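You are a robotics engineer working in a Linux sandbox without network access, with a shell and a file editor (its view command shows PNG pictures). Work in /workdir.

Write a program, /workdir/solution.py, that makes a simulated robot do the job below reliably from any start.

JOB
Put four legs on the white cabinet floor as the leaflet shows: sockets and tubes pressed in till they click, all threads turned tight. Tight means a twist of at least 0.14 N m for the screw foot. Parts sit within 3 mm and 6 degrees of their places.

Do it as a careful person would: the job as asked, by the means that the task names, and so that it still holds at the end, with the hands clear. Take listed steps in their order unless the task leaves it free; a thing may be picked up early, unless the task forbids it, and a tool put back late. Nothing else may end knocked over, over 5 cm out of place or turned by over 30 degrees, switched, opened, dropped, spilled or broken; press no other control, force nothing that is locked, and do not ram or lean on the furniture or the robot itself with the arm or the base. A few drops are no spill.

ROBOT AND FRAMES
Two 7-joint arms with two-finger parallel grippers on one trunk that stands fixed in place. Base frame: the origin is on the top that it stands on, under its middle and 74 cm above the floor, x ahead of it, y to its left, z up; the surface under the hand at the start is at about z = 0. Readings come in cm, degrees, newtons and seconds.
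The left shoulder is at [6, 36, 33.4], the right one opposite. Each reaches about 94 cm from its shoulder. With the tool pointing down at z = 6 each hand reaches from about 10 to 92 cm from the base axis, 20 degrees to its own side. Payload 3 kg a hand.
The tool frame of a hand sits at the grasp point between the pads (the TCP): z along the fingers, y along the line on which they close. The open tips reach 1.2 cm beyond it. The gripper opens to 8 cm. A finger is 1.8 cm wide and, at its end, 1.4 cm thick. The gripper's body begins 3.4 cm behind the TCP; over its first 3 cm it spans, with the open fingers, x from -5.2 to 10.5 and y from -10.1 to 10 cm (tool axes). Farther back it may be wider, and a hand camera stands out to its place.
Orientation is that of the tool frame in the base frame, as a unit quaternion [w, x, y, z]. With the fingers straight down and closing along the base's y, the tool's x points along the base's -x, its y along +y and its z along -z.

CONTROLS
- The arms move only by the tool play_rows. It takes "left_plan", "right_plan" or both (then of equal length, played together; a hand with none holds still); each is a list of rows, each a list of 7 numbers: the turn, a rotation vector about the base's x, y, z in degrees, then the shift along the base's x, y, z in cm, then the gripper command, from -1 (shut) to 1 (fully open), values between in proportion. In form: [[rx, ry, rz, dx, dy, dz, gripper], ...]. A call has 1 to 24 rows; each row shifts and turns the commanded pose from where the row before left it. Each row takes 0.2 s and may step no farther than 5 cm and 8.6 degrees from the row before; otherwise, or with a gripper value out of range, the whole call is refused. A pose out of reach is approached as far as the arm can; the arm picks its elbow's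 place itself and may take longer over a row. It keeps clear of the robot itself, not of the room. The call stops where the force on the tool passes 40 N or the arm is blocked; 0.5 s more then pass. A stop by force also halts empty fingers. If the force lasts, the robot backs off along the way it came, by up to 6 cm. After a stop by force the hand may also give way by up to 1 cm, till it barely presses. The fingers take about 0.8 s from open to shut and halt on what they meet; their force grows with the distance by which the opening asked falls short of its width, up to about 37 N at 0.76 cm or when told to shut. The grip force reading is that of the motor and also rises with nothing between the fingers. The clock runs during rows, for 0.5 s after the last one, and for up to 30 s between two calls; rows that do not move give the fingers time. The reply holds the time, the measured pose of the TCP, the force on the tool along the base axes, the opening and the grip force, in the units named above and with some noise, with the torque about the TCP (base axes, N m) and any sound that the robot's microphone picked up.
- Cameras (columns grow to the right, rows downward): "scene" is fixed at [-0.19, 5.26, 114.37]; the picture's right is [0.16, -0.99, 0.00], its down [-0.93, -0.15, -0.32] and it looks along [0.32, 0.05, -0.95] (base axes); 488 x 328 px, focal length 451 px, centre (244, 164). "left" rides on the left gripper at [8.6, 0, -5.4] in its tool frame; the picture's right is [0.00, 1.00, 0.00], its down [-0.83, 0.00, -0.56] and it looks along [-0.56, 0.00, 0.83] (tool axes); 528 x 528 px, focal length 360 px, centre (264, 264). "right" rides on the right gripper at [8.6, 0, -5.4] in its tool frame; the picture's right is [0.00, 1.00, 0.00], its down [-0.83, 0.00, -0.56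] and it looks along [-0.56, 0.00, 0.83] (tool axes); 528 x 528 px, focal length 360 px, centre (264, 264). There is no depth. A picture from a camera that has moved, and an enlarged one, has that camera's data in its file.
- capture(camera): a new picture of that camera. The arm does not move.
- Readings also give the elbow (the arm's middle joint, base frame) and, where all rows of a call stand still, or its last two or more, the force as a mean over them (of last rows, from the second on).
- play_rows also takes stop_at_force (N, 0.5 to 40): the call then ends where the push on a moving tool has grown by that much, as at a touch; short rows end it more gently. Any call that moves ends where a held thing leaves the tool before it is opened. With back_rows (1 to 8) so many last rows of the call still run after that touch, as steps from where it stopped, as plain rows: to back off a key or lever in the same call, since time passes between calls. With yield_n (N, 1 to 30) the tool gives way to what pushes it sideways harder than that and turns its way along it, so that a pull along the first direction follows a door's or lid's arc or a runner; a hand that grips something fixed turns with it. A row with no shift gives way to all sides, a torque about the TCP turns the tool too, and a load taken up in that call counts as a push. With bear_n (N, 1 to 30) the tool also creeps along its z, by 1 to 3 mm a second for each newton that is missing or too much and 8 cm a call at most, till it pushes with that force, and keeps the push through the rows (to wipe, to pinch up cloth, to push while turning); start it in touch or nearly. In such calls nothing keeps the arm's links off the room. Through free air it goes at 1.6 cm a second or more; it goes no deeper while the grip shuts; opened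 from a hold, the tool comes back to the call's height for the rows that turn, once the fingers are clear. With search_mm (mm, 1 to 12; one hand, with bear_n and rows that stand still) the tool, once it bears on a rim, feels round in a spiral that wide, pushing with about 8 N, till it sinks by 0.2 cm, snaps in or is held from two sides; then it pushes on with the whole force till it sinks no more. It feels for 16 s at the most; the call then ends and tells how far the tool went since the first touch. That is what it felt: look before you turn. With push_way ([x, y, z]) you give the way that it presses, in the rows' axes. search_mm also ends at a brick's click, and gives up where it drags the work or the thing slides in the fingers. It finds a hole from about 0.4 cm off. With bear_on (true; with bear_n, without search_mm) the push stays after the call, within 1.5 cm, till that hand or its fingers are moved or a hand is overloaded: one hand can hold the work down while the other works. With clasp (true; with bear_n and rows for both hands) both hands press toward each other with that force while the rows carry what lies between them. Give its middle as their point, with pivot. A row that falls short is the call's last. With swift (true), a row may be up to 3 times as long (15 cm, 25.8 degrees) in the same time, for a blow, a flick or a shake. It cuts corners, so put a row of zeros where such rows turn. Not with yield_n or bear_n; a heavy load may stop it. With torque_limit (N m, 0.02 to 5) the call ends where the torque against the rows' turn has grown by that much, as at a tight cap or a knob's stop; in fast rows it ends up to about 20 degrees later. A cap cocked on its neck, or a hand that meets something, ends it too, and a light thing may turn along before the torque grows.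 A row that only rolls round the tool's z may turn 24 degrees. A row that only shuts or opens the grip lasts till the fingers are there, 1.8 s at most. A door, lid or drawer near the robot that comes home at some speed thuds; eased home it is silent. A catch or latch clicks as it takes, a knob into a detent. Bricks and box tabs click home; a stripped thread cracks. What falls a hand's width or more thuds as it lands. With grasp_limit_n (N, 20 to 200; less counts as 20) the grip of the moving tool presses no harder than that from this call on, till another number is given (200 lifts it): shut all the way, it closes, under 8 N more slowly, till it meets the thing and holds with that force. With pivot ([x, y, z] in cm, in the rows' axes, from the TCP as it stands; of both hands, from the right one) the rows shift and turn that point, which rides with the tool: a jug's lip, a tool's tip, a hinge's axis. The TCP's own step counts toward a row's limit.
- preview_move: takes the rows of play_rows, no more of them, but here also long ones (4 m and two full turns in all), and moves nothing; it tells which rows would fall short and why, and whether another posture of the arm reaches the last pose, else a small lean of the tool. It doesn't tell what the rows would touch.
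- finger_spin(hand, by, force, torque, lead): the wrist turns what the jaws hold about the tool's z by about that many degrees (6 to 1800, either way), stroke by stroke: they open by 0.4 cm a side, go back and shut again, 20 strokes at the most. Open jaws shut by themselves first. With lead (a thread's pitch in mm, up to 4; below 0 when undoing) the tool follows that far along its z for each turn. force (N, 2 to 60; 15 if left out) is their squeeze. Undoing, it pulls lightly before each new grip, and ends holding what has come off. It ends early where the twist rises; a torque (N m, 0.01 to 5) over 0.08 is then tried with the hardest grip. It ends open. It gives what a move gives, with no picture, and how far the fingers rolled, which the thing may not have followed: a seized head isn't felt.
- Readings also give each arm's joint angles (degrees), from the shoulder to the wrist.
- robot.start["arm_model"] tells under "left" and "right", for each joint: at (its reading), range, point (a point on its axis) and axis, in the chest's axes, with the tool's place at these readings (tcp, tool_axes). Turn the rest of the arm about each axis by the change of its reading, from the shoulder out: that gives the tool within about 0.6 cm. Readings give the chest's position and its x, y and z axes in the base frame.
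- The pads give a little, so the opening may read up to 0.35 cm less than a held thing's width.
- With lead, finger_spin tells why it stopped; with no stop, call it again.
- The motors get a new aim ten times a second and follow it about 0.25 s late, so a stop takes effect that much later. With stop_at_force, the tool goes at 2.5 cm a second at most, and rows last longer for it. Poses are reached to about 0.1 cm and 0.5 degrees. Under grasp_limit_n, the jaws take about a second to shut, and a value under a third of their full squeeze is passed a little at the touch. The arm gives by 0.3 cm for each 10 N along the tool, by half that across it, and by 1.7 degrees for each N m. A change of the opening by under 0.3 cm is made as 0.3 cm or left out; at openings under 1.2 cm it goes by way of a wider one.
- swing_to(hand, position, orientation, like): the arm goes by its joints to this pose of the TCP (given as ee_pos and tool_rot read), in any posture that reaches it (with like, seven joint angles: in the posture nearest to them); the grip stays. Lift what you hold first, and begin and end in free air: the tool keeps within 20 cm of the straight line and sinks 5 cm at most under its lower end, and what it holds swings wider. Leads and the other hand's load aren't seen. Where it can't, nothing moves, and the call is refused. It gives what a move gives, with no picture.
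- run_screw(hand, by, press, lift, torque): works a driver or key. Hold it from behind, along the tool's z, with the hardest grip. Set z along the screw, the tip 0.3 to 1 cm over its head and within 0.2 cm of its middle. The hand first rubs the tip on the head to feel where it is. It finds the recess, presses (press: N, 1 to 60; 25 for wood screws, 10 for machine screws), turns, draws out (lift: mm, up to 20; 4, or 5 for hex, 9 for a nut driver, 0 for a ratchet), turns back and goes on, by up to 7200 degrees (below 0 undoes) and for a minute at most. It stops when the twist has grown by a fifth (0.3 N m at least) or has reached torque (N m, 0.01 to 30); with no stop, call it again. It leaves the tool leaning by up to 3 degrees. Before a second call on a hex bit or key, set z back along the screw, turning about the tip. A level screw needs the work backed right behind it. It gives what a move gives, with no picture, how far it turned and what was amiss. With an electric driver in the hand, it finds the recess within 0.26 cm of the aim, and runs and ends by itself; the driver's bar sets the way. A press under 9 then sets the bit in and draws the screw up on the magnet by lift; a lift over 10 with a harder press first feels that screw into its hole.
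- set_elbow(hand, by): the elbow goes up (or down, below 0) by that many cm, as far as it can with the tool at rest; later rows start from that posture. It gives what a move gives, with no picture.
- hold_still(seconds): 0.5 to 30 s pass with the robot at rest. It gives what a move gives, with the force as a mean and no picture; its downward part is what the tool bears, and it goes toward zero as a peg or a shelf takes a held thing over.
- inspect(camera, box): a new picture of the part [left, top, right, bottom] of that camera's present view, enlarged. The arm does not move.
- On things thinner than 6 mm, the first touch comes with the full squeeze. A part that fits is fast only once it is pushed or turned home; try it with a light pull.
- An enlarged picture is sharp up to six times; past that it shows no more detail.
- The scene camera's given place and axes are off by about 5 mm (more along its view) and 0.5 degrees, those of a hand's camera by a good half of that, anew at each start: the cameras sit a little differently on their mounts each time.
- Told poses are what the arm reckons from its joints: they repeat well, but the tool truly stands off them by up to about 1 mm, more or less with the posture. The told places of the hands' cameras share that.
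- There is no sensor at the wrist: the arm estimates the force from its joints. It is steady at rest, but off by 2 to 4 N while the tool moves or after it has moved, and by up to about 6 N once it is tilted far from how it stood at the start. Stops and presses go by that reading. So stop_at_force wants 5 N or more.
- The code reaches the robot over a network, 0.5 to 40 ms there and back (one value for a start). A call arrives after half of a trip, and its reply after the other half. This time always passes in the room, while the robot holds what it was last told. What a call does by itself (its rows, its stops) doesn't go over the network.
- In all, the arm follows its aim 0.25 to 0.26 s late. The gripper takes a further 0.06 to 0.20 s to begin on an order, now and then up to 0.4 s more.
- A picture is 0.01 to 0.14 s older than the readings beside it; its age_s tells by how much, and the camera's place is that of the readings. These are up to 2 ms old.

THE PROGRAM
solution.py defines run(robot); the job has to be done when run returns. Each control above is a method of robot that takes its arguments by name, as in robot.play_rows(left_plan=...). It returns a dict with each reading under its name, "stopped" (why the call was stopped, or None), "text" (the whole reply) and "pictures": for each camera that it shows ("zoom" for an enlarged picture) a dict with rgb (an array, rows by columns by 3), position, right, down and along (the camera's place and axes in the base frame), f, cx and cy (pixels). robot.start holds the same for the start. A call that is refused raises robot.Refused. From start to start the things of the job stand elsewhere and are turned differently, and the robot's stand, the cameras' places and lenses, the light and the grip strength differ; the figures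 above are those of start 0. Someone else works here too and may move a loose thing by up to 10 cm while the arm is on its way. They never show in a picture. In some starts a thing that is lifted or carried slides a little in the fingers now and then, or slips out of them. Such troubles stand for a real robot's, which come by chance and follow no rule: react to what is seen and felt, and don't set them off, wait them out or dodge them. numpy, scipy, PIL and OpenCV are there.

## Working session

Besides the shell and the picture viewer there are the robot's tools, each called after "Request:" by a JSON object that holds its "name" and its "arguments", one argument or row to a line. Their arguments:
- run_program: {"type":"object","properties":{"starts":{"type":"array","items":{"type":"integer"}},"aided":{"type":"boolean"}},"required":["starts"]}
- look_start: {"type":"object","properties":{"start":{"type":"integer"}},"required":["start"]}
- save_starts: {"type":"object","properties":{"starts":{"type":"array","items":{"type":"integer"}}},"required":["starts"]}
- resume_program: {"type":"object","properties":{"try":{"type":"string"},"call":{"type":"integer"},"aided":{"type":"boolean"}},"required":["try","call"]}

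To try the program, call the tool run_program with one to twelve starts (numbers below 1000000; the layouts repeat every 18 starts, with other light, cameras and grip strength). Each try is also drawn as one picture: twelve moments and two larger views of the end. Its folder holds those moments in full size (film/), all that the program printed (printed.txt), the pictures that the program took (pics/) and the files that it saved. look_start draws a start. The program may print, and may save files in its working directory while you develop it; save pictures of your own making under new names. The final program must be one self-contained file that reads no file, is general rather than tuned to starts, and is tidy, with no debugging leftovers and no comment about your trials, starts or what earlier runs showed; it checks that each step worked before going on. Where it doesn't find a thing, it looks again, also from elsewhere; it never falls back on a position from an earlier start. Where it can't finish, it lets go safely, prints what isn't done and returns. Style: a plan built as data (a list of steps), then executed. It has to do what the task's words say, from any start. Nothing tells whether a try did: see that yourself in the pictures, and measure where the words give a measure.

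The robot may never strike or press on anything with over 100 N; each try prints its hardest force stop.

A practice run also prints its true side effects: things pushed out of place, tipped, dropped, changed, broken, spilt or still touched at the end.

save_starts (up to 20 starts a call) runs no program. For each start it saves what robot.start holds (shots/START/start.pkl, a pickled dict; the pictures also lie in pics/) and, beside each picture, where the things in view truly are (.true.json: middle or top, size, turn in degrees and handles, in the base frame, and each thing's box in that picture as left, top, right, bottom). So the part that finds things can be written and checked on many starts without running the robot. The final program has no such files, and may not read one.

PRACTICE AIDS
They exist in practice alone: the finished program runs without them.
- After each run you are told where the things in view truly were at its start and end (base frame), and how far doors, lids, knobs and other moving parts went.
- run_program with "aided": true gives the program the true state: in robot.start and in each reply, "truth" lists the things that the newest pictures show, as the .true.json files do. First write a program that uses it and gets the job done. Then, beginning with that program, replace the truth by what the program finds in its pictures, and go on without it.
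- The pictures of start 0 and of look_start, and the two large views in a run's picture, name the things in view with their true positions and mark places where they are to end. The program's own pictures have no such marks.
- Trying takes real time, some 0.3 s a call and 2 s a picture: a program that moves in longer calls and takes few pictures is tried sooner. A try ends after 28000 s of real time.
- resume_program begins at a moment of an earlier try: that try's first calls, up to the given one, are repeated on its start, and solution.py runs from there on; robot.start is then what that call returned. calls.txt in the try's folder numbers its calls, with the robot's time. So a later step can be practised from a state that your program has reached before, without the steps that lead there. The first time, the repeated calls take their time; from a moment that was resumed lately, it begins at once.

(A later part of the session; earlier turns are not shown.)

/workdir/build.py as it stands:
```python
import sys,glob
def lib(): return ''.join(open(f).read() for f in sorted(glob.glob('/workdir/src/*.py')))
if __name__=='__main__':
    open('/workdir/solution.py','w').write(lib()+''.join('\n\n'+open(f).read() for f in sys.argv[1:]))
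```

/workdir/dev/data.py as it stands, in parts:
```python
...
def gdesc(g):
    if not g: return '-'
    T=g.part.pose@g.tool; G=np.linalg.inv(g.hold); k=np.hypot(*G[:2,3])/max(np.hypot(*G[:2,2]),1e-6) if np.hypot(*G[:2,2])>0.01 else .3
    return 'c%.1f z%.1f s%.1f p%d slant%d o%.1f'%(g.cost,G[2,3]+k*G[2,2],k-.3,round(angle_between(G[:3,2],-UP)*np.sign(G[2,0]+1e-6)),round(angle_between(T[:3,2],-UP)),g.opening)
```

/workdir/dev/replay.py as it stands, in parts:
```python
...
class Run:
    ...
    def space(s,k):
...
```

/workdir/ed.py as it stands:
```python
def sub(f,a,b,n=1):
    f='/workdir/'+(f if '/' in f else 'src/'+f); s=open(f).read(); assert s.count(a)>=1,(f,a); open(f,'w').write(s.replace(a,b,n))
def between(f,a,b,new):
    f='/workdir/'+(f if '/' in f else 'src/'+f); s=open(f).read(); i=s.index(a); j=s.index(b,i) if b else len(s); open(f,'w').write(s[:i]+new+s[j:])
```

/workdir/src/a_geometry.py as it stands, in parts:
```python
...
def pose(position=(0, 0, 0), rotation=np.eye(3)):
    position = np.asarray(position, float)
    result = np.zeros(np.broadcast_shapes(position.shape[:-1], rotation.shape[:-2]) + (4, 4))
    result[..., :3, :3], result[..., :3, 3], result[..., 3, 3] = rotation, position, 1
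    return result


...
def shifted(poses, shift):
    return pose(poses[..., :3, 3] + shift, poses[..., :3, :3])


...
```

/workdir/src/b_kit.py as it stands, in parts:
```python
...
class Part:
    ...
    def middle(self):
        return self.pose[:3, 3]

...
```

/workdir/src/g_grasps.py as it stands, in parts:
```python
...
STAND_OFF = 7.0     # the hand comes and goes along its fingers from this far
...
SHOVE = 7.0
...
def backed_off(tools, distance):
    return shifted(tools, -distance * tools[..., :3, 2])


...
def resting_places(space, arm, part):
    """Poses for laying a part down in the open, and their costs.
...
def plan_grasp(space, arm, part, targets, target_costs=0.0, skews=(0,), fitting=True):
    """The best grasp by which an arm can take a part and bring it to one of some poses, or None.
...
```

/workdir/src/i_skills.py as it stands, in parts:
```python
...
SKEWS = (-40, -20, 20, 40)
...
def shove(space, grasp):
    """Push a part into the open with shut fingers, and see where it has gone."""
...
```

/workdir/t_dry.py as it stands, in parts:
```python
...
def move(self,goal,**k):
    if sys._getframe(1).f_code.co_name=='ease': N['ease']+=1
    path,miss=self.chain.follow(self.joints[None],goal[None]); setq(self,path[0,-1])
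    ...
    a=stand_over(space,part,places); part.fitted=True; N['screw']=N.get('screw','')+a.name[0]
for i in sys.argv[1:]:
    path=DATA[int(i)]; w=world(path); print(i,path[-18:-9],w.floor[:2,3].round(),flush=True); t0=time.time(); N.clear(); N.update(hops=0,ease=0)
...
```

```bash
cd /workdir && cat src/h_looking.py src/i_skills.py src/j_plan.py
```

```text
# --------------------------------------------------------------------------------------------
# Looking
# --------------------------------------------------------------------------------------------

# Eyes and what they look at, from the middle of the floor, for the left half of the bench.
SURVEY = np.array([[(18, 10, 47), (20, 12, -3)], [(16, 28, 47), (20, 44, -3)],
                   [(0, 26, 42), (2, 34, -3)], [(-10, 28, 47), (-14, 44, -3)],
                   [(-10, 10, 47), (-14, 12, -3)]], float)
# Eyes near the floor with the hand rolled this way and that: they tell how a camera sits.
SIGHTINGS = [((-4, 0, 26), (60, 90, 120)), ((-4, 0, 26), (240, 270, 300)),
             ((-12, 8, 24), (0, 30, 150, 180, 210, 330))]
LOOKOUTS = np.array([(36, 10, 50), (40, -8, 52), (32, 26, 52), (54, 10, 52), (28, 0, 56)], float)
ROUND_ABOUT = np.concatenate([np.zeros((1, 3)), np.eye(3), -np.eye(3)])
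CLOSE_RANGE = 24.0
SIDES = (turn(UP, np.arange(0.0, 360, 30))[:, None] @ turn(Y, [-52.0, -70.0]) @ X).reshape(-1, 3)
# Doubts of a load's pose, along and about its axis, the jaws' line and the line across both.
HELD_DOUBT = np.array([0.1, 0.1, 0.1, 0.04, 0.02, 0.012])
SLID_DOUBT = np.array([0.4, 0.1, 0.4, 0.15, 0.08, 0.012])
STANDING_DOUBT = np.array([0.15, 0.15, 0.6, 0.04, 0.04, 0.04])
BORNE_OUT = 0.3             # the least quality of a fit that is trusted


def take_view(space, arm):
    arm.call('hold_still', seconds=0.5)
    view = View(arm.robot.capture(camera=arm.name)['pictures'][arm.name], arm, space.other(arm))
    if arm.white is not None:
        view.rate_pixels(space.floor, space.bench, space.leaflet)
    return view


def view_from(space, arm, eye, target, **options):
    """A list with a view from about some place; it is empty if the arm cannot reach there."""
    reached = space.aim_camera(arm, eye + 4 * ROUND_ABOUT, target, 1.5 * ROUND_ABOUT.any(1), **options)
    return [take_view(space, arm)] if reached else []


def sweep(space, arm, spread=0.0):
    """Views of the arm's half of the bench, each from up to some cm off its usual place."""
    views = []
    for eye, target in place_points(space.floor, SURVEY * [1, arm.chain.side, 1]):
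        views += view_from(space, arm, eye + space.random.uniform(-spread, spread, 3), target)
    return views


def seek_floor(space, arm):
    for eye in LOOKOUTS:
        for view in view_from(space, arm, eye, eye * [1, 1, 0]):
            floor = find_floor(view)
            if floor is not None:
                return floor
    raise Setback('the cabinet floor was not found')


def take_bearings(space):
    """Find the floor, the leaflet, the bench and the parts, and how the cameras sit."""
    left = space.arms[0]
    centres, radii = left.bulk(left.joints)
    space.screen = screen_at(max(left.chain.shoulder[1] + 20, (centres[:, 1] + radii).max() + 2))
    space.furniture = [box((12, 100), (-90, 90), (0, 28))]      # whatever may stand there
    for arm in space.arms:
        arm.move(shifted(arm.tool, max(0, 42 - arm.tool[2, 3]) * UP))
    space.floor = seek_floor(space, left)
    space.furniture = [box(xs, (-90, 90), (-9, top)).moved(space.floor)
                       for xs, top in (((-22, 70), 9), ((BOARD.high[0], 70), 25))]
    views, middle = [], space.floor[:3, 3]
    for arm in space.arms:
        views += sweep(space, arm)
        for eye, rolls in SIGHTINGS:
            eye = middle + np.multiply(eye, [1, arm.chain.side, 1])
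            views += view_from(space, arm, eye, middle, rolls=np.array(rolls, float))
    space.floor, errors = calibrate(views, space.floor)
    if len(errors) < 60 or np.median(np.abs(errors)) > 1:
        raise Setback('the holes of the cabinet floor were not seen well enough')
    for arm in space.arms:
        arm.white = white_of([view for view in views if view.arm is arm], space.floor)
    rate(views, space)
    space.leaflet = find_leaflet(views, space.floor)
    rate(views, space)
    space.bench = find_bench(views, space.floor)
    rate(views, space)
    space.screen = screen_at(space.bench.high[1] + 5.5)
    fixtures = [FLOOR, BOARD, *HOLDERS, *BRACKETS]
    space.furniture = [solid.moved(space.floor) for solid in fixtures] + space.leaflet
    note_parts(space, views)


def rate(views, space):
    for view in views:
        view.rate_pixels(space.floor, space.bench, space.leaflet)


def note_parts(space, views):
    """Replace what is known of the loose parts by what some views of the bench show."""
    fitted = [part for part in space.parts if part.fitted]
    xs, ys, _ = np.transpose([space.bench.low, space.bench.high])
    space.parts = fitted + find_parts(views, KINDS, xs, ys, space.furniture, fitted, space.loose())


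def survey(space):
    """Look over the whole bench anew, and again from elsewhere while a part is missing."""
    for spread in (3, 7, 9):
        arms = sorted(space.arms, key=lambda arm: -np.abs(arm.joints - PARKED).max())
        note_parts(space, [view for arm in arms for view in sweep(space, arm, spread)])
        if all(sum(part.kind is kind for part in space.parts) >= len(LEG_PLACES) for kind in KINDS):
            break


def look_closely(space, arm, part):
    """Two views of a part from different sides."""
    lines = part.middle + SIDES[:, None] * np.linspace(4, CLOSE_RANGE, 11)[:, None]
    costs = 3 * (3 - clearance(space.obstacles(but=part), lines, reach=3).min(1))
    views = []
    for _ in range(2):
        if not space.aim_camera(arm, lines[:, -1], part.middle, costs):
            raise Setback(f'the {part.kind.name} lies where it cannot be looked at')
        views.append(take_view(space, arm))
        costs = costs + 20 * (angle_between(SIDES, views[-1].eye - part.middle) < 42)
    return views


def is_gone(space, part, view):
    """Whether a view shows bare ground where a part is thought to lie."""
    core = place_points(part.pose, part.kind.points / 2)
    filling = sample(view.filling, view.project(core)) * ~view.blocked(core, space.things(but=part))
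    return filling.mean() < -0.5


def recognise(space, part, views):
    """Correct what is known of a part and its neighbours by close views.

    The answer tells whether the part lies much as was thought.
    """
    near = [one for one in space.loose() if np.linalg.norm(one.middle - part.middle) < 17]
    for one in near:
        if is_gone(space, one, views[-1]):
            raise Setback(f'a {one.kind.name} no longer lies where it was seen')
    others = [one for one in space.parts if one is not part]
    found = find_parts(views, KINDS, *part.middle[:2, None] + [-3, 3], space.furniture, others, [part])
    seen = next((one for one in found if np.linalg.norm(one.middle - part.middle) < 4), None)
    if not seen or BORNE_OUT > fit(seen, views[-1:], space.things(but=part), reaches=(0.4, 0.2),
                                   by_colour=0.5)[1]:
        raise Setback(f'the {part.kind.name} was not recognised from close by')
    same = (seen.kind is part.kind and np.linalg.norm(seen.middle - part.middle) < 0.7
            and alike(part.kind, seen.pose[:3, :3], part.pose[:3, :3], within=12))
    if not same:
        part.kind, part.pose = seen.kind, seen.pose
    for one in near:
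        where, quality = fit(one, views, space.things(but=one), reaches=(0.5, 0.3, 0.2))
        if one is part or quality > BORNE_OUT + 0.15:
            one.pose, one.quality = where, quality
            one.pose = grounded(one, space.furniture)
    return same


def slid_poses(kind, where, axes):
    """Poses that a load may have slid or rolled to between the pads."""
    spins = [0.0] if kind.round else [0.0, 25, -25, 50, -50]
    for along, across, pivot, spin in itertools.product(*[(0, -0.9, 0.9)] * 2, (0.0, -14, 14), spins):
        yield pose(where[:3, 3] + axes @ [along, 0, across],
                   turn(axes[:, 1], pivot) @ where[:3, :3] @ turn(UP, spin))


def look_at_load(space, arm):
    """Correct the hold by a picture, for a part may have slid or turned between the pads.

    The answer tells by how much the part's ends stand off where they were thought to be.
    """
    view, part, occluders = take_view(space, arm), arm.load, space.things()
    arm.check_load()
    axes = arm.tool[:3, :3] @ frame_from(arm.gripped[:3, 2] * [1, 0, 1] + 1e-3 * X, Y)

    def best_fits(starts, doubt, reaches):
        fits = [fit(Part(part.kind, start), [view], occluders, doubt, axes, reaches, by_colour=0)
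                for start in starts]
        return sorted(fits, key=lambda found: -found[1])

    starts = shifted(arm.tool @ arm.gripped, 0.18 * ROUND_ABOUT @ axes.T)
    where, quality = best_fits(starts, HELD_DOUBT, (0.25, 0.2))[0]
    slid = False
    if quality < 0.9:
        rough = best_fits(slid_poses(part.kind, where, axes), SLID_DOUBT, (0.7,))
        rival = best_fits([start for start, _ in rough[:8]], SLID_DOUBT, (0.4, 0.2))[0]
        if slid := rival[1] > quality + 0.15:
            where, quality = rival
    if quality < BORNE_OUT:
        raise Setback(f'the {part.kind.name} was not recognised in the fingers')
    # The jaws centre what they hold, and short of a slide the grasp tells as much as the picture.
    shift, rotation = difference(arm.gripped, np.linalg.inv(arm.tool) @ where)
    share = 1 if slid else 0.6
    turned = Rotation.from_rotvec(share * rotation, degrees=True).as_matrix() @ arm.gripped[:3, :3]
    hold = pose(arm.gripped[:3, 3] + share * shift * [1, 0, 1], turned)
    moved = np.linalg.norm(place_points(hold - arm.hold, part.kind.points), axis=1).max()
    part.pose, arm.hold, arm.gripped = arm.tool @ hold, hold, hold if slid else arm.gripped
    return moved


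# --------------------------------------------------------------------------------------------
# Taking a part and putting it down
# --------------------------------------------------------------------------------------------

AWKWARD = 9.0       # a grasp that costs more is weighed against laying the part down anew
DOUBTFUL = 13.0     # one that costs still more, against a skewed grasp and against a shove
DETOUR = 5.0        # what it costs if the part has to be taken up once more
SKEWS = (-40, -20, 20, 40)


def choose_grasp(space, parts, kind, places):
    """The best way to bring one of some parts to its place, or else into the open, or None."""
    def straight(arm, part):
        return part.kind is kind and plan_grasp(space, arm, part, places)

    def aside(arm, part, skews=(0,)):
        return plan_grasp(space, arm, part, *resting_places(space, arm, part), skews, False)

    def askew(arm, part):
        return part.kind is TUBE and aside(arm, part, SKEWS)

    best = None
    for plan, good_enough in ((straight, AWKWARD), (aside, DOUBTFUL), (askew, DOUBTFUL),
                              (functools.partial(plan_shove, space), np.inf)):
        grasps = [best, *itertools.starmap(plan, itertools.product(space.arms, parts))]
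        best = min(filter(None, grasps), default=None,
                   key=lambda grasp: grasp.cost + DETOUR * (not grasp.fitting))
        if best and best.cost < good_enough:
            break
    return best


def next_grasp(space, kind, places):
    """A grasp on what lies on the place, else on a part of the kind, else on what hems one in."""
    def within(gap, where, shape):
        points = place_points(where, shape.points)
        return [part for part in space.loose() if clearance(part.solids(), points).min() < gap]

    spare = len(LEG_PLACES) - sum(part.fitted and part.kind is kind for part in space.parts)
    wanted = sorted(space.loose([kind]), key=lambda part: -part.quality)[:spare]
    if not wanted:
        raise Setback(f'no {kind.name} was found')
    first = within(1.0, places[0], kind) or wanted
    for parts in (first, within(3.5, first[0].pose, first[0].kind)):
        grasp = choose_grasp(space, parts, kind, places)
        if grasp:
            return grasp
    raise Setback(f'no {kind.name} lies so that it can be grasped')


def reach_for(space, kind, places):
    """Choose a part, make sure of how it lies, and bring an open hand before it."""
    grasp = next_grasp(space, kind, places)
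    part, views = grasp.part, look_closely(space, grasp.arm, grasp.part)
    recognise(space, part, views)
    for _ in range(3):
        grasp = choose_grasp(space, [part], kind, places)
        if not grasp:
            break
        space.travel(grasp.arm, grasp.posture)
        grasp.arm.open_to(8)
        views = views[-2:] + [take_view(space, grasp.arm)]
        if recognise(space, part, views):
            return grasp
    raise Setback(f'no grasp was found for the {part.kind.name} as it lies')


def shove(space, grasp):
    """Push a part into the open with shut fingers, and see where it has gone."""
    arm, start = grasp.arm, grasp.part.pose @ grasp.tool
    space.misses.append(start)
    arm.open_to(0)
    if not arm.move(start, stop_at_force=10):
        arm.move(shifted(start, grasp.stroke), pace=0.3, stop_at_force=10)
    arm.move(backed_off(arm.tool, STAND_OFF))
    arm.open_to(8)
    survey(space)


def draw_back(arm, opening):
    """Open the fingers and draw them back along themselves."""
    arm.open_to(opening)
    arm.load = None
    arm.move(backed_off(arm.tool, STAND_OFF))


def pick_up(space, grasp):
    arm, part = grasp.arm, grasp.part
    goal = part.pose @ grasp.tool
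    arm.move(backed_off(goal, STAND_OFF - 1))
    arm.open_to(grasp.opening)
    if not arm.move(goal, stop_at_force=10):
        arm.settle_at(goal, within=0.08)
    if arm.is_at(goal, 0.5):
        arm.open_to(0)
    if abs(arm.opening - grasp.width) > 0.45:
        space.misses.append(goal)
        draw_back(arm, grasp.opening)
        raise Setback(f'the fingers did not close on the {part.kind.name} as planned')
    arm.load, arm.hold, arm.gripped = part, grasp.hold, grasp.hold
    arm.move(shifted(arm.tool, LIFT * UP), stop_at_force=20)
    if arm.opening < EMPTY_OPENING:
        space.misses.append(goal)
    arm.check_load()


def carry(space, arm, targets, costs=0.0):
    """Bring the load above the best of some poses, and give that pose."""
    for _ in range(4):
        found = plan_release(space, arm, arm.load, arm.hold, arm.opening, targets, costs)
        if not found:
            break
        space.travel(arm, found[2])
        if look_at_load(space, arm) < 0.7:
            return found[1]
    raise Setback(f'the {arm.load.kind.name} cannot be put down as it is held')


def holding_at(arm, target, height):
    """The tool's pose that has the load some cm above a pose."""
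    return shifted(target, height * UP) @ np.linalg.inv(arm.hold)


def lay_aside(space, arm):
    """Lay the load down where there is room all round it."""
    target = carry(space, arm, *resting_places(space, arm, arm.load))
    arm.move(holding_at(arm, target, 1.5))
    arm.move(holding_at(arm, target, -0.3), pace=0.2, stop_at_force=5)
    arm.check_load()
    draw_back(arm, arm.opening + LET_GO)


# --------------------------------------------------------------------------------------------
# Fitting a part
# --------------------------------------------------------------------------------------------

def offsets_from(places, where):
    """How far a pose is aside of a place and above it, and turned against the nearest one."""
    shift = where[:3, 3] - places[0, :3, 3]
    turned = np.linalg.norm(difference(places, where)[1], axis=1).min()
    return np.linalg.norm(shift[:2]), shift[2], tilt_of(where) if len(places) > 2 else turned


def stands_in(places, part):
    """Whether a part has gone into its place, be it fast or not."""
    aside, above, turned = offsets_from(places, part.pose)
    return aside < 0.6 and -0.6 < above < 0.7 * part.kind.entry and turned < 10


def clicked(arm):
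    return any('snap' in sound or 'click' in sound for sound in arm.sounds)


def put_in(space, arm, places):
    """Put the load into its place, feeling for the hole, and push it home if it will go.

    What has gone in part of the way is let go: if it binds, a pull would lift the floor.
    """
    part, kind = arm.load, arm.load.kind
    for _ in range(3):
        target = carry(space, arm, places)
        for _ in range(3):
            arm.move(holding_at(arm, target, kind.entry + 0.7))
            if look_at_load(space, arm) < 0.2:
                break
        arm.settle_at(holding_at(arm, target, kind.entry + 0.5))
        arm.sounds.clear()
        arm.move(holding_at(arm, target, kind.loose - 0.3), pace=0.25, stop_at_force=6)
        arm.check_load()
        arm.play(np.zeros((3, 6)), bear_n=kind.push, search_mm=4, push_way=[0, 0, -1])
        arm.check_load()
        part.fitted = kind is not FOOT and clicked(arm)
        if not part.fitted:
            look_at_load(space, arm)
        if part.fitted or stands_in(places, part):
            draw_back(arm, arm.opening + LET_GO)
            part.pose = shifted(target, 0 if part.fitted else kind.loose * UP)
            return part
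        arm.move(shifted(arm.tool, (kind.entry + 2) * UP))
        arm.check_load()
    raise Setback(f'the {kind.name} did not go into its place')


def stand_over(space, part, places):
    """Bring a hand, fingers down, above a part that stands in its place, and look at it."""
    top = places[0, :3, 3] + (part.kind.loose + part.kind.points[:, 2].max()) * UP
    tools = pose(top + (STAND_OFF - 1) * UP, tool_rotation(SPINS[::3]))
    for arm in sorted(space.arms, key=lambda arm: -arm.chain.side * top[1]):
        found = space.best_posture(arm, tools, onward=[shifted(tools, -STAND_OFF * UP)])
        if found:
            break
    else:
        raise Setback(f'no hand can be brought over the {part.kind.name}')
    space.travel(arm, found[2][0])
    arm.open_to(8)
    check_in_place(space, part, places, [take_view(space, arm)])
    return arm


def upright(tool):
    """The nearest rotation to the tool's that has the fingers straight down."""
    return frame_from(-UP, tool[:3, 0])[:, [1, 2, 0]]


def check_in_place(space, part, places, views):
    part.pose, part.quality = fit(part, views, space.things(but=part), STANDING_DOUBT, by_colour=0)
    if part.quality < BORNE_OUT or not stands_in(places, part):
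        raise Setback(f'the {part.kind.name} was not seen standing in its place')


def press_home(space, part, places):
    """Press on a part's rim with the fingertips, harder each time, till it clicks."""
    arm = stand_over(space, part, places)
    radius, rim = part.kind.mouths[0]
    above = pose(places[0, :3, 3] + (rim + 3.5) * UP, upright(arm.tool))
    arm.open_to(2 * radius - 0.7)
    arm.sounds.clear()
    for pace in (0.12, 0.25, 0.4):
        arm.settle_at(above, within=0.08)
        arm.move(shifted(above, -3 * UP), pace=0.3, stop_at_force=6)
        arm.move(shifted(arm.tool, -2.4 * UP), pace=pace, stop_at_force=40)
        arm.move(above)
        if clicked(arm):
            break
    arm.move(shifted(above, 4 * UP))
    if not clicked(arm):
        raise Setback(f'the {part.kind.name} did not click')
    part.pose, part.fitted = nearest_place(places, part), True


def nearest_place(places, part):
    return places[np.argmin(np.linalg.norm(difference(places, part.pose)[1], axis=1))]


def screw_tight(space, part, places):
    """Turn a foot down by its head till the twist rises, and see that it is right down.

    The elbow wanders as the wrist works, so the arm takes its stand anew between rounds.
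    """
    width, _, head, _ = part.kind.grips[0]
    for _ in range(5):
        arm = stand_over(space, part, places)
        above = np.clip(offsets_from(places, part.pose)[1], 0, part.kind.loose)
        goal = pose(places[0, :3, 3] + (head + PAD_MIDDLE + above) * UP, upright(arm.tool))
        arm.open_to(width + 2)
        if not arm.move(goal, stop_at_force=10):
            arm.settle_at(goal)
        tight = arm.is_at(goal) and 'rose to the torque' in arm.call(
            'finger_spin', hand=arm.name, by=540, lead=10 * THREAD_PITCH, torque=TIGHTENING_TORQUE)['text']
        part.pose = shifted(part.pose, np.clip((arm.tool - goal)[2, 3], -above, 0) * UP)
        draw_back(arm, width + 2.5)
        if tight:
            break
    check_in_place(space, part, places, [take_view(space, arm)])
    if not tight or offsets_from(places, part.pose)[1] > 0.45:
        raise Setback('the foot has not been turned right down and tight')
    part.pose, part.fitted = nearest_place(places, part), True


def fit_part(space, kind, leg, fasten):
    """Bring a part of some kind to a leg, unless one stands there already, and make it fast."""
    places = homes(space, kind, leg)
    part = next((part for part in space.loose([kind]) if stands_in(places, part)), None)
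    for _ in range(0 if part else 6):
        grasp = reach_for(space, kind, places)
        if grasp.stroke is not None:
            shove(space, grasp)
            continue
        pick_up(space, grasp)
        if grasp.fitting:
            part = put_in(space, grasp.arm, places)
            break
        lay_aside(space, grasp.arm)
    if not part:
        raise Setback(f'no {kind.name} came to lie so that it can be fitted')
    if not part.fitted:
        fasten(space, part, places)


# --------------------------------------------------------------------------------------------
# The plan
# --------------------------------------------------------------------------------------------

SIGHT_DOUBT = 0.15


def check_legs(space):
    """Look at each leg from two sides and measure how its parts sit."""
    for name, leg in LEGS.items():
        parts = [part for part in space.parts
                 if part.fitted and stands_in(homes(space, part.kind, leg), part)]
        arm = space.arms[int(leg[1] < 0)]
        views = look_closely(space, arm, parts[1])
        for part in parts:
            where, quality = fit(part, views, space.things(but=part), STANDING_DOUBT, by_colour=0)
            aside, above, turned = offsets_from(homes(space, part.kind, leg), where)
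            if quality < BORNE_OUT or max(aside, abs(above)) > 0.3 + SIGHT_DOUBT or turned > 6:
                raise Setback(f'the {part.kind.name} of the {name} leg was not seen to sit right')


def free_hands(space):
    """Lay down whatever a hand holds; where there is no better place, right below it."""
    for arm in space.arms:
        try:
            if arm.load:
                lay_aside(space, arm)
        except Setback:
            if arm.load:
                arm.move(shifted(arm.tool, -arm.tool[2, 3] * UP), stop_at_force=6)
                draw_back(arm, arm.opening + LET_GO)


def withdraw(space):
    free_hands(space)
    for arm in sorted(space.arms, key=lambda arm: -np.abs(arm.joints - PARKED).max()):
        space.park(arm)


@dataclass
class Step:
    name: str
    action: object
    arguments: tuple = ()


PLAN = [
    Step('find the cabinet floor and the parts', take_bearings),
    *(Step(f'press in the {name} socket', fit_part, (SOCKET, leg, press_home)) for name, leg in LEGS.items()),
    *(Step(f'press in the {name} tube', fit_part, (TUBE, leg, press_home)) for name, leg in LEGS.items()),
    *(Step(f'screw in the {name} foot', fit_part, (FOOT, leg, screw_tight)) for name, leg in LEGS.items()),
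    Step('check the legs', check_legs),
]
ATTEMPTS = 7


def carry_out(space, step):
    """Try a step till it has worked; after a setback, begin with empty hands and a fresh look."""
    for attempt in range(ATTEMPTS):
        try:
            if attempt and space.loose():
                free_hands(space)
                survey(space)
            step.action(space, *step.arguments)
            return True
        except Setback as setback:
            print(f'Setback in "{step.name}": {setback}.')
    return False


def run(robot):
    space, to_do = Workspace(robot), list(PLAN)
    while to_do and carry_out(space, to_do[0]):
        to_do.pop(0)
    not_done = [step.name for step in to_do]
    try:
        withdraw(space)
    except Setback as setback:
        not_done.append(f'draw the arms back ({setback})')
    print(f'Not done: {"; ".join(not_done)}.' if not_done else 'All four legs are fitted and tight.')
```

```bash
cd /workdir && python - <<'E'
from ed import *
sub('./t_dry.py',"for i in sys.argv[1:]:","""def shove(space,g):
    print('    SHOVE',g.part.kind.name,g.part.middle.round(),g.arm.name,'cost',round(g.cost,1),g.stroke.round(1),flush=True)
    a=g.arm; s=g.part.pose@g.tool; a.move(s); a.move(shifted(s,g.stroke)); a.move(backed_off(a.tool,STAND_OFF)); g.part.pose=shifted(g.part.pose,g.stroke)
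_cg=choose_grasp
def choose_grasp(space,parts,kind,places):
    g=_cg(space,parts,kind,places)
    if g and g.stroke is not None:
        for a in space.arms:
            for p in parts:
                h=plan_grasp(space,a,p,*resting_places(space,a,p),SKEWS,False)
                print('      alt',a.name,h and (round(h.cost,1),gdesc(h)))
    return g
for i in sys.argv[1:]:""")
E
(OMP_NUM_THREADS=1 python t_dry.py 6 > a.txt 2>&1 &) ; OMP_NUM_THREADS=1 python t_dry.py 7 > b.txt 2>&1; sleep 20; cat a.txt b.txt
```

```text
6 20_start7 [34. -8.]
      alt left None
      alt right (np.float64(22.6), 'c22.6 z-3.2 s0.5 p75 slant21 o4.8')
      alt left None
      alt right (np.float64(22.6), 'c22.6 z-3.2 s0.5 p75 slant21 o4.8')
    SHOVE tube [ 26. -27.   3.] left cost 10.9 [7. 0. 0.]
    tube [ 33. -27.  10.] left c8.5 z1.0 s0.5 p-90 slant150 o4.4 ASIDE
    {'hops': 121, 'ease': 0, 'views': 10, 'cost': np.float64(40.0), 'screw': 'rlll'} 60s
7 20_start9 [34.  2.]
    tube [42. 33. 10.] right c7.7 z2.0 s0.0 p90 slant2 o4.4 
    foot [ 54. -53.   9.] right c6.7 z-1.4 s-0.0 p-120 slant59 o4.2 ASIDE
    {'hops': 127, 'ease': 0, 'views': 10, 'cost': np.float64(42.5), 'screw': 'rllr'} 40s
```

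```bash
cd /workdir && cat dev/trace.py && cat build.py && python build.py dev/trace.py && wc -l solution.py
```

```text
import pickle, time, sys, traceback
np.set_printoptions(suppress=True,precision=2,linewidth=200)
T={'t':0,'views':[],'n':0,'truth':[],'f':None,'depth':0}
def log(*a):
    if T['f'] is None: T['f']=open('log.txt','w')
    print('%6.1f %s'%(T['t'],' '*T['depth']),*a,file=T['f'],flush=True)
def pd(p): return '%s %s t%d q%.2f'%(p.kind.name,p.middle,round(tilt_of(p.pose)),p.quality)
def td(p):
    ts=[t for t in T['truth'] if t['name'].endswith(p.kind.name)]
    if not ts: return ''
    t=min(ts,key=lambda t:np.linalg.norm(p.middle-t['centre']))
    return 'err %s tilt %.1f/%s'%(p.middle-t['centre'],tilt_of(p.pose),t['tilt'])
def gd(g):
    if not g: return '-'
    if g.stroke is not None: return '%s %s SHOVE c%.1f by %s from %s'%(g.arm.name,pd(g.part),g.cost,g.stroke,(g.part.pose@g.tool)[:3,3]-g.part.middle)
    W=g.part.pose@g.tool; G=np.linalg.inv(g.hold); k=np.hypot(*G[:2,3])/max(np.hypot(*G[:2,2]),1e-6) if np.hypot(*G[:2,2])>0.01 else .3
    return '%s %s %s c%.1f w%.1f z%.1f s%.1f p%d slant%d o%.1f'%(g.arm.name,pd(g.part),'fit' if g.fitting else 'ASIDE',g.cost,g.width,G[2,3]+k*G[2,2],k-.3,round(angle_between(G[:3,2],-UP)*np.sign(G[2,0]+1e-6)),round(angle_between(W[:3,2],-UP)),g.opening)
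_call=Arm.call
def call(self,control,**k):
    r=_call(self,control,**k); T['t']=r.get('time',T['t']); T['n']+=1
    ex=[l for l in r.get('text','').splitlines() if l.startswith(('heard','stopped','fingers','strokes')) or 'since' in l]
    opts={a:b for a,b in k.items() if a not in('left_plan','right_plan','hand','position','orientation','like','seconds')}
    if control=='finger_spin': log('spin',self.name,self.joints.round(),self.tool[2,3].round(2),[l[:110] for l in r['text'].splitlines() if 'roll' in l][:1])
    elif ex or r.get('stopped'):
        log('.',control[:6],list(opts.values())[:2],self.tool[:3,3],'F',self.force,'o%.2f'%self.opening,[e.replace('the force on the tool changed by as much as was asked','felt').replace('tool went since the first touch','went').split(';')[0][:70] for e in ex] or r.get('stopped') or '')
    return r
Arm.call=call
_sw=Arm.swing
def swing(self,q):
    q0=self.joints; ok=_sw(self,q); T['n']+=ok
    if not ok: log('REFUSED',q0.round(),q.round())
    elif np.abs(self.joints-q).max()>20: log('OFF POSTURE',self.joints.round(),q.round())
    return ok
Arm.swing=swing
def snapshot(space):
    S=lambda s:s and (s.pose,s.half,s.rounding)
    return dict(floor=space.floor,bench=S(space.bench),screen=S(space.screen),furniture=[S(s) for s in space.furniture],leaflet=[S(s) for s in space.leaflet],misses=list(space.misses),
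        parts=[(p.kind.name,p.pose.copy(),p.fitted,p.quality) for p in space.parts],
        arms=[dict(joints=a.joints,tool=a.tool,opening=a.opening,camera_error=a.camera_error,white=a.white,hold=a.hold,gripped=a.gripped,grip=a.grip,load=space.parts.index(a.load) if a.load in space.parts else None) for a in space.arms])
class Spy:
    def __init__(s,r): s.r=r
    def __getattr__(s,n): return getattr(s.r,n)
    def capture(s,**k):
        r=s.r.capture(**k); T['n']+=1; T['truth']=r.get('truth') or []; T['pic']={a:b for a,b in r['pictures'][k['camera']].items() if a!='rgb'}; return r
_take=take_view
def take_view(space,arm):
    v=_take(space,arm); v.k=len(T['views'])
    T['views'].append(dict(by=sys._getframe(1).f_code.co_name,arm=arm.name,pic=T['pic'],truth=T['truth'],state=snapshot(space),t=T['t'],n=T['n']))
    return v
def wrap(name,before=None,after=None):
    f=globals()[name]
    def g(*a,**k):
        if before: log(name,before(*a,**k))
        t0=time.process_time(); T['depth']+=1
        try: r=f(*a,**k)
        except Setback as e:
            if not hasattr(e,'told'): e.told=1; log('SETBACK in',name,':',e,'view',len(T['views'])-1,'call',T['n'])
            raise
        finally: T['depth']-=1
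        if after: log(name,'->',after(r,*a,**k),'(%.1fs cpu)'%(time.process_time()-t0))
        return r
    globals()[name]=g
    for s in PLAN:
        if s.action is f: s.action=g
        s.arguments=tuple(g if x is f else x for x in s.arguments)
wrap('note_parts',after=lambda r,space,views:'views %s\n'%[v.k for v in views]+'\n'.join('            '+pd(p) for p in space.loose()))
wrap('calibrate',after=lambda r,views,fl:(r[0][:3,3],len(r[1]),np.std(r[1]).round(2)))
wrap('next_grasp',after=lambda r,*a:gd(r))
wrap('recognise',after=lambda r,space,part,views:(r,[v.k for v in views],pd(part),td(part),'last %.2f'%fit(part,views[-1:],space.things(but=part),reaches=(0.2,))[1]))
wrap('reach_for')
_mv=Arm.move
def move(self,goal,*a,**k):
    r=_mv(self,goal,*a,**k); who=sys._getframe(1).f_code.co_name
    if who=='ease': log('EASE',self.joints.round())
    elif not r and not self.is_at(goal,0.45): log('SHORT',who,self.name,difference(self.tool,goal)[0],self.joints.round())
    return r
Arm.move=move
_ot=Arm.open_to
def open_to(self,w):
    _ot(self,w)
    if w==0: log('shut o%.2f'%self.opening)
Arm.open_to=open_to
wrap('pick_up',before=lambda space,g:gd(g),after=lambda r,space,g:'o%.2f'%g.arm.opening)
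def lad(r,space,arm):
    T['views'][-1]['hold']=arm.hold
    v=T['last']; return 'SLID '*(arm.gripped is arm.hold)+'v%d moved %.2f hold %s axis %s q%.2f %s'%(len(T['views'])-1,r,arm.hold[:3,3],arm.hold[:3,2],fit(arm.load,[v],space.things(),reaches=(0.2,),by_colour=False)[1],td(arm.load))
_t2=take_view
def take_view(space,arm):
    T['last']=_t2(space,arm); T['views'][-1]['by']=sys._getframe(1).f_code.co_name; return T['last']
wrap('look_at_load',after=lad)
wrap('shove',before=lambda space,g:gd(g)); wrap('carry'); wrap('lay_aside',before=lambda *a:'',after=lambda r,*a:'')
_db=draw_back
def draw_back(arm,opening):
    if arm.load: log('let go',pd(arm.load),'tool',arm.tool[:3,3]); T['views'][-1].setdefault('letgo',[]).append((arm.tool,arm.hold))
    _db(arm,opening)
wrap('put_in',after=lambda r,*a:(r.fitted,pd(r)))
wrap('check_in_place',after=lambda r,space,part,places,views:([v.k for v in views],pd(part),np.array(offsets_from(places,part.pose)),td(part)))
wrap('press_home',before=lambda *a:''); wrap('screw_tight',before=lambda *a:'')
wrap('fit_part',before=lambda space,kind,leg,f:'======== %s %s call %d'%(kind.name,leg,T['n']))
_of=offsets_from
def offsets_from(places,where):
    r=_of(places,where)
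    if sys._getframe(1).f_code.co_name=='check_legs': log('final',where[:3,3],np.array(r),'q%.2f'%sys._getframe(1).f_locals['quality'])
    return r
wrap('check_legs',before=lambda *a:'',after=lambda *a:'ok'); wrap('survey',before=lambda *a:'')
wrap('take_bearings',after=lambda r,space:(space.bench.low,space.bench.high))
_run=run
def run(robot):
    try: _run(Spy(robot))
    except Exception: log(traceback.format_exc()); print(traceback.format_exc())
    finally:
        log('END cpu %.0f'%time.process_time(),'views',len(T['views']))
        pickle.dump(dict(start={k:v for k,v in robot.start.items() if k!='pictures'},views=T['views']),open('trace.pkl','wb'))
import sys,glob
def lib(): return ''.join(open(f).read() for f in sorted(glob.glob('/workdir/src/*.py')))
if __name__=='__main__':
    open('/workdir/solution.py','w').write(lib()+''.join('\n\n'+open(f).read() for f in sys.argv[1:]))
2178 solution.py
```

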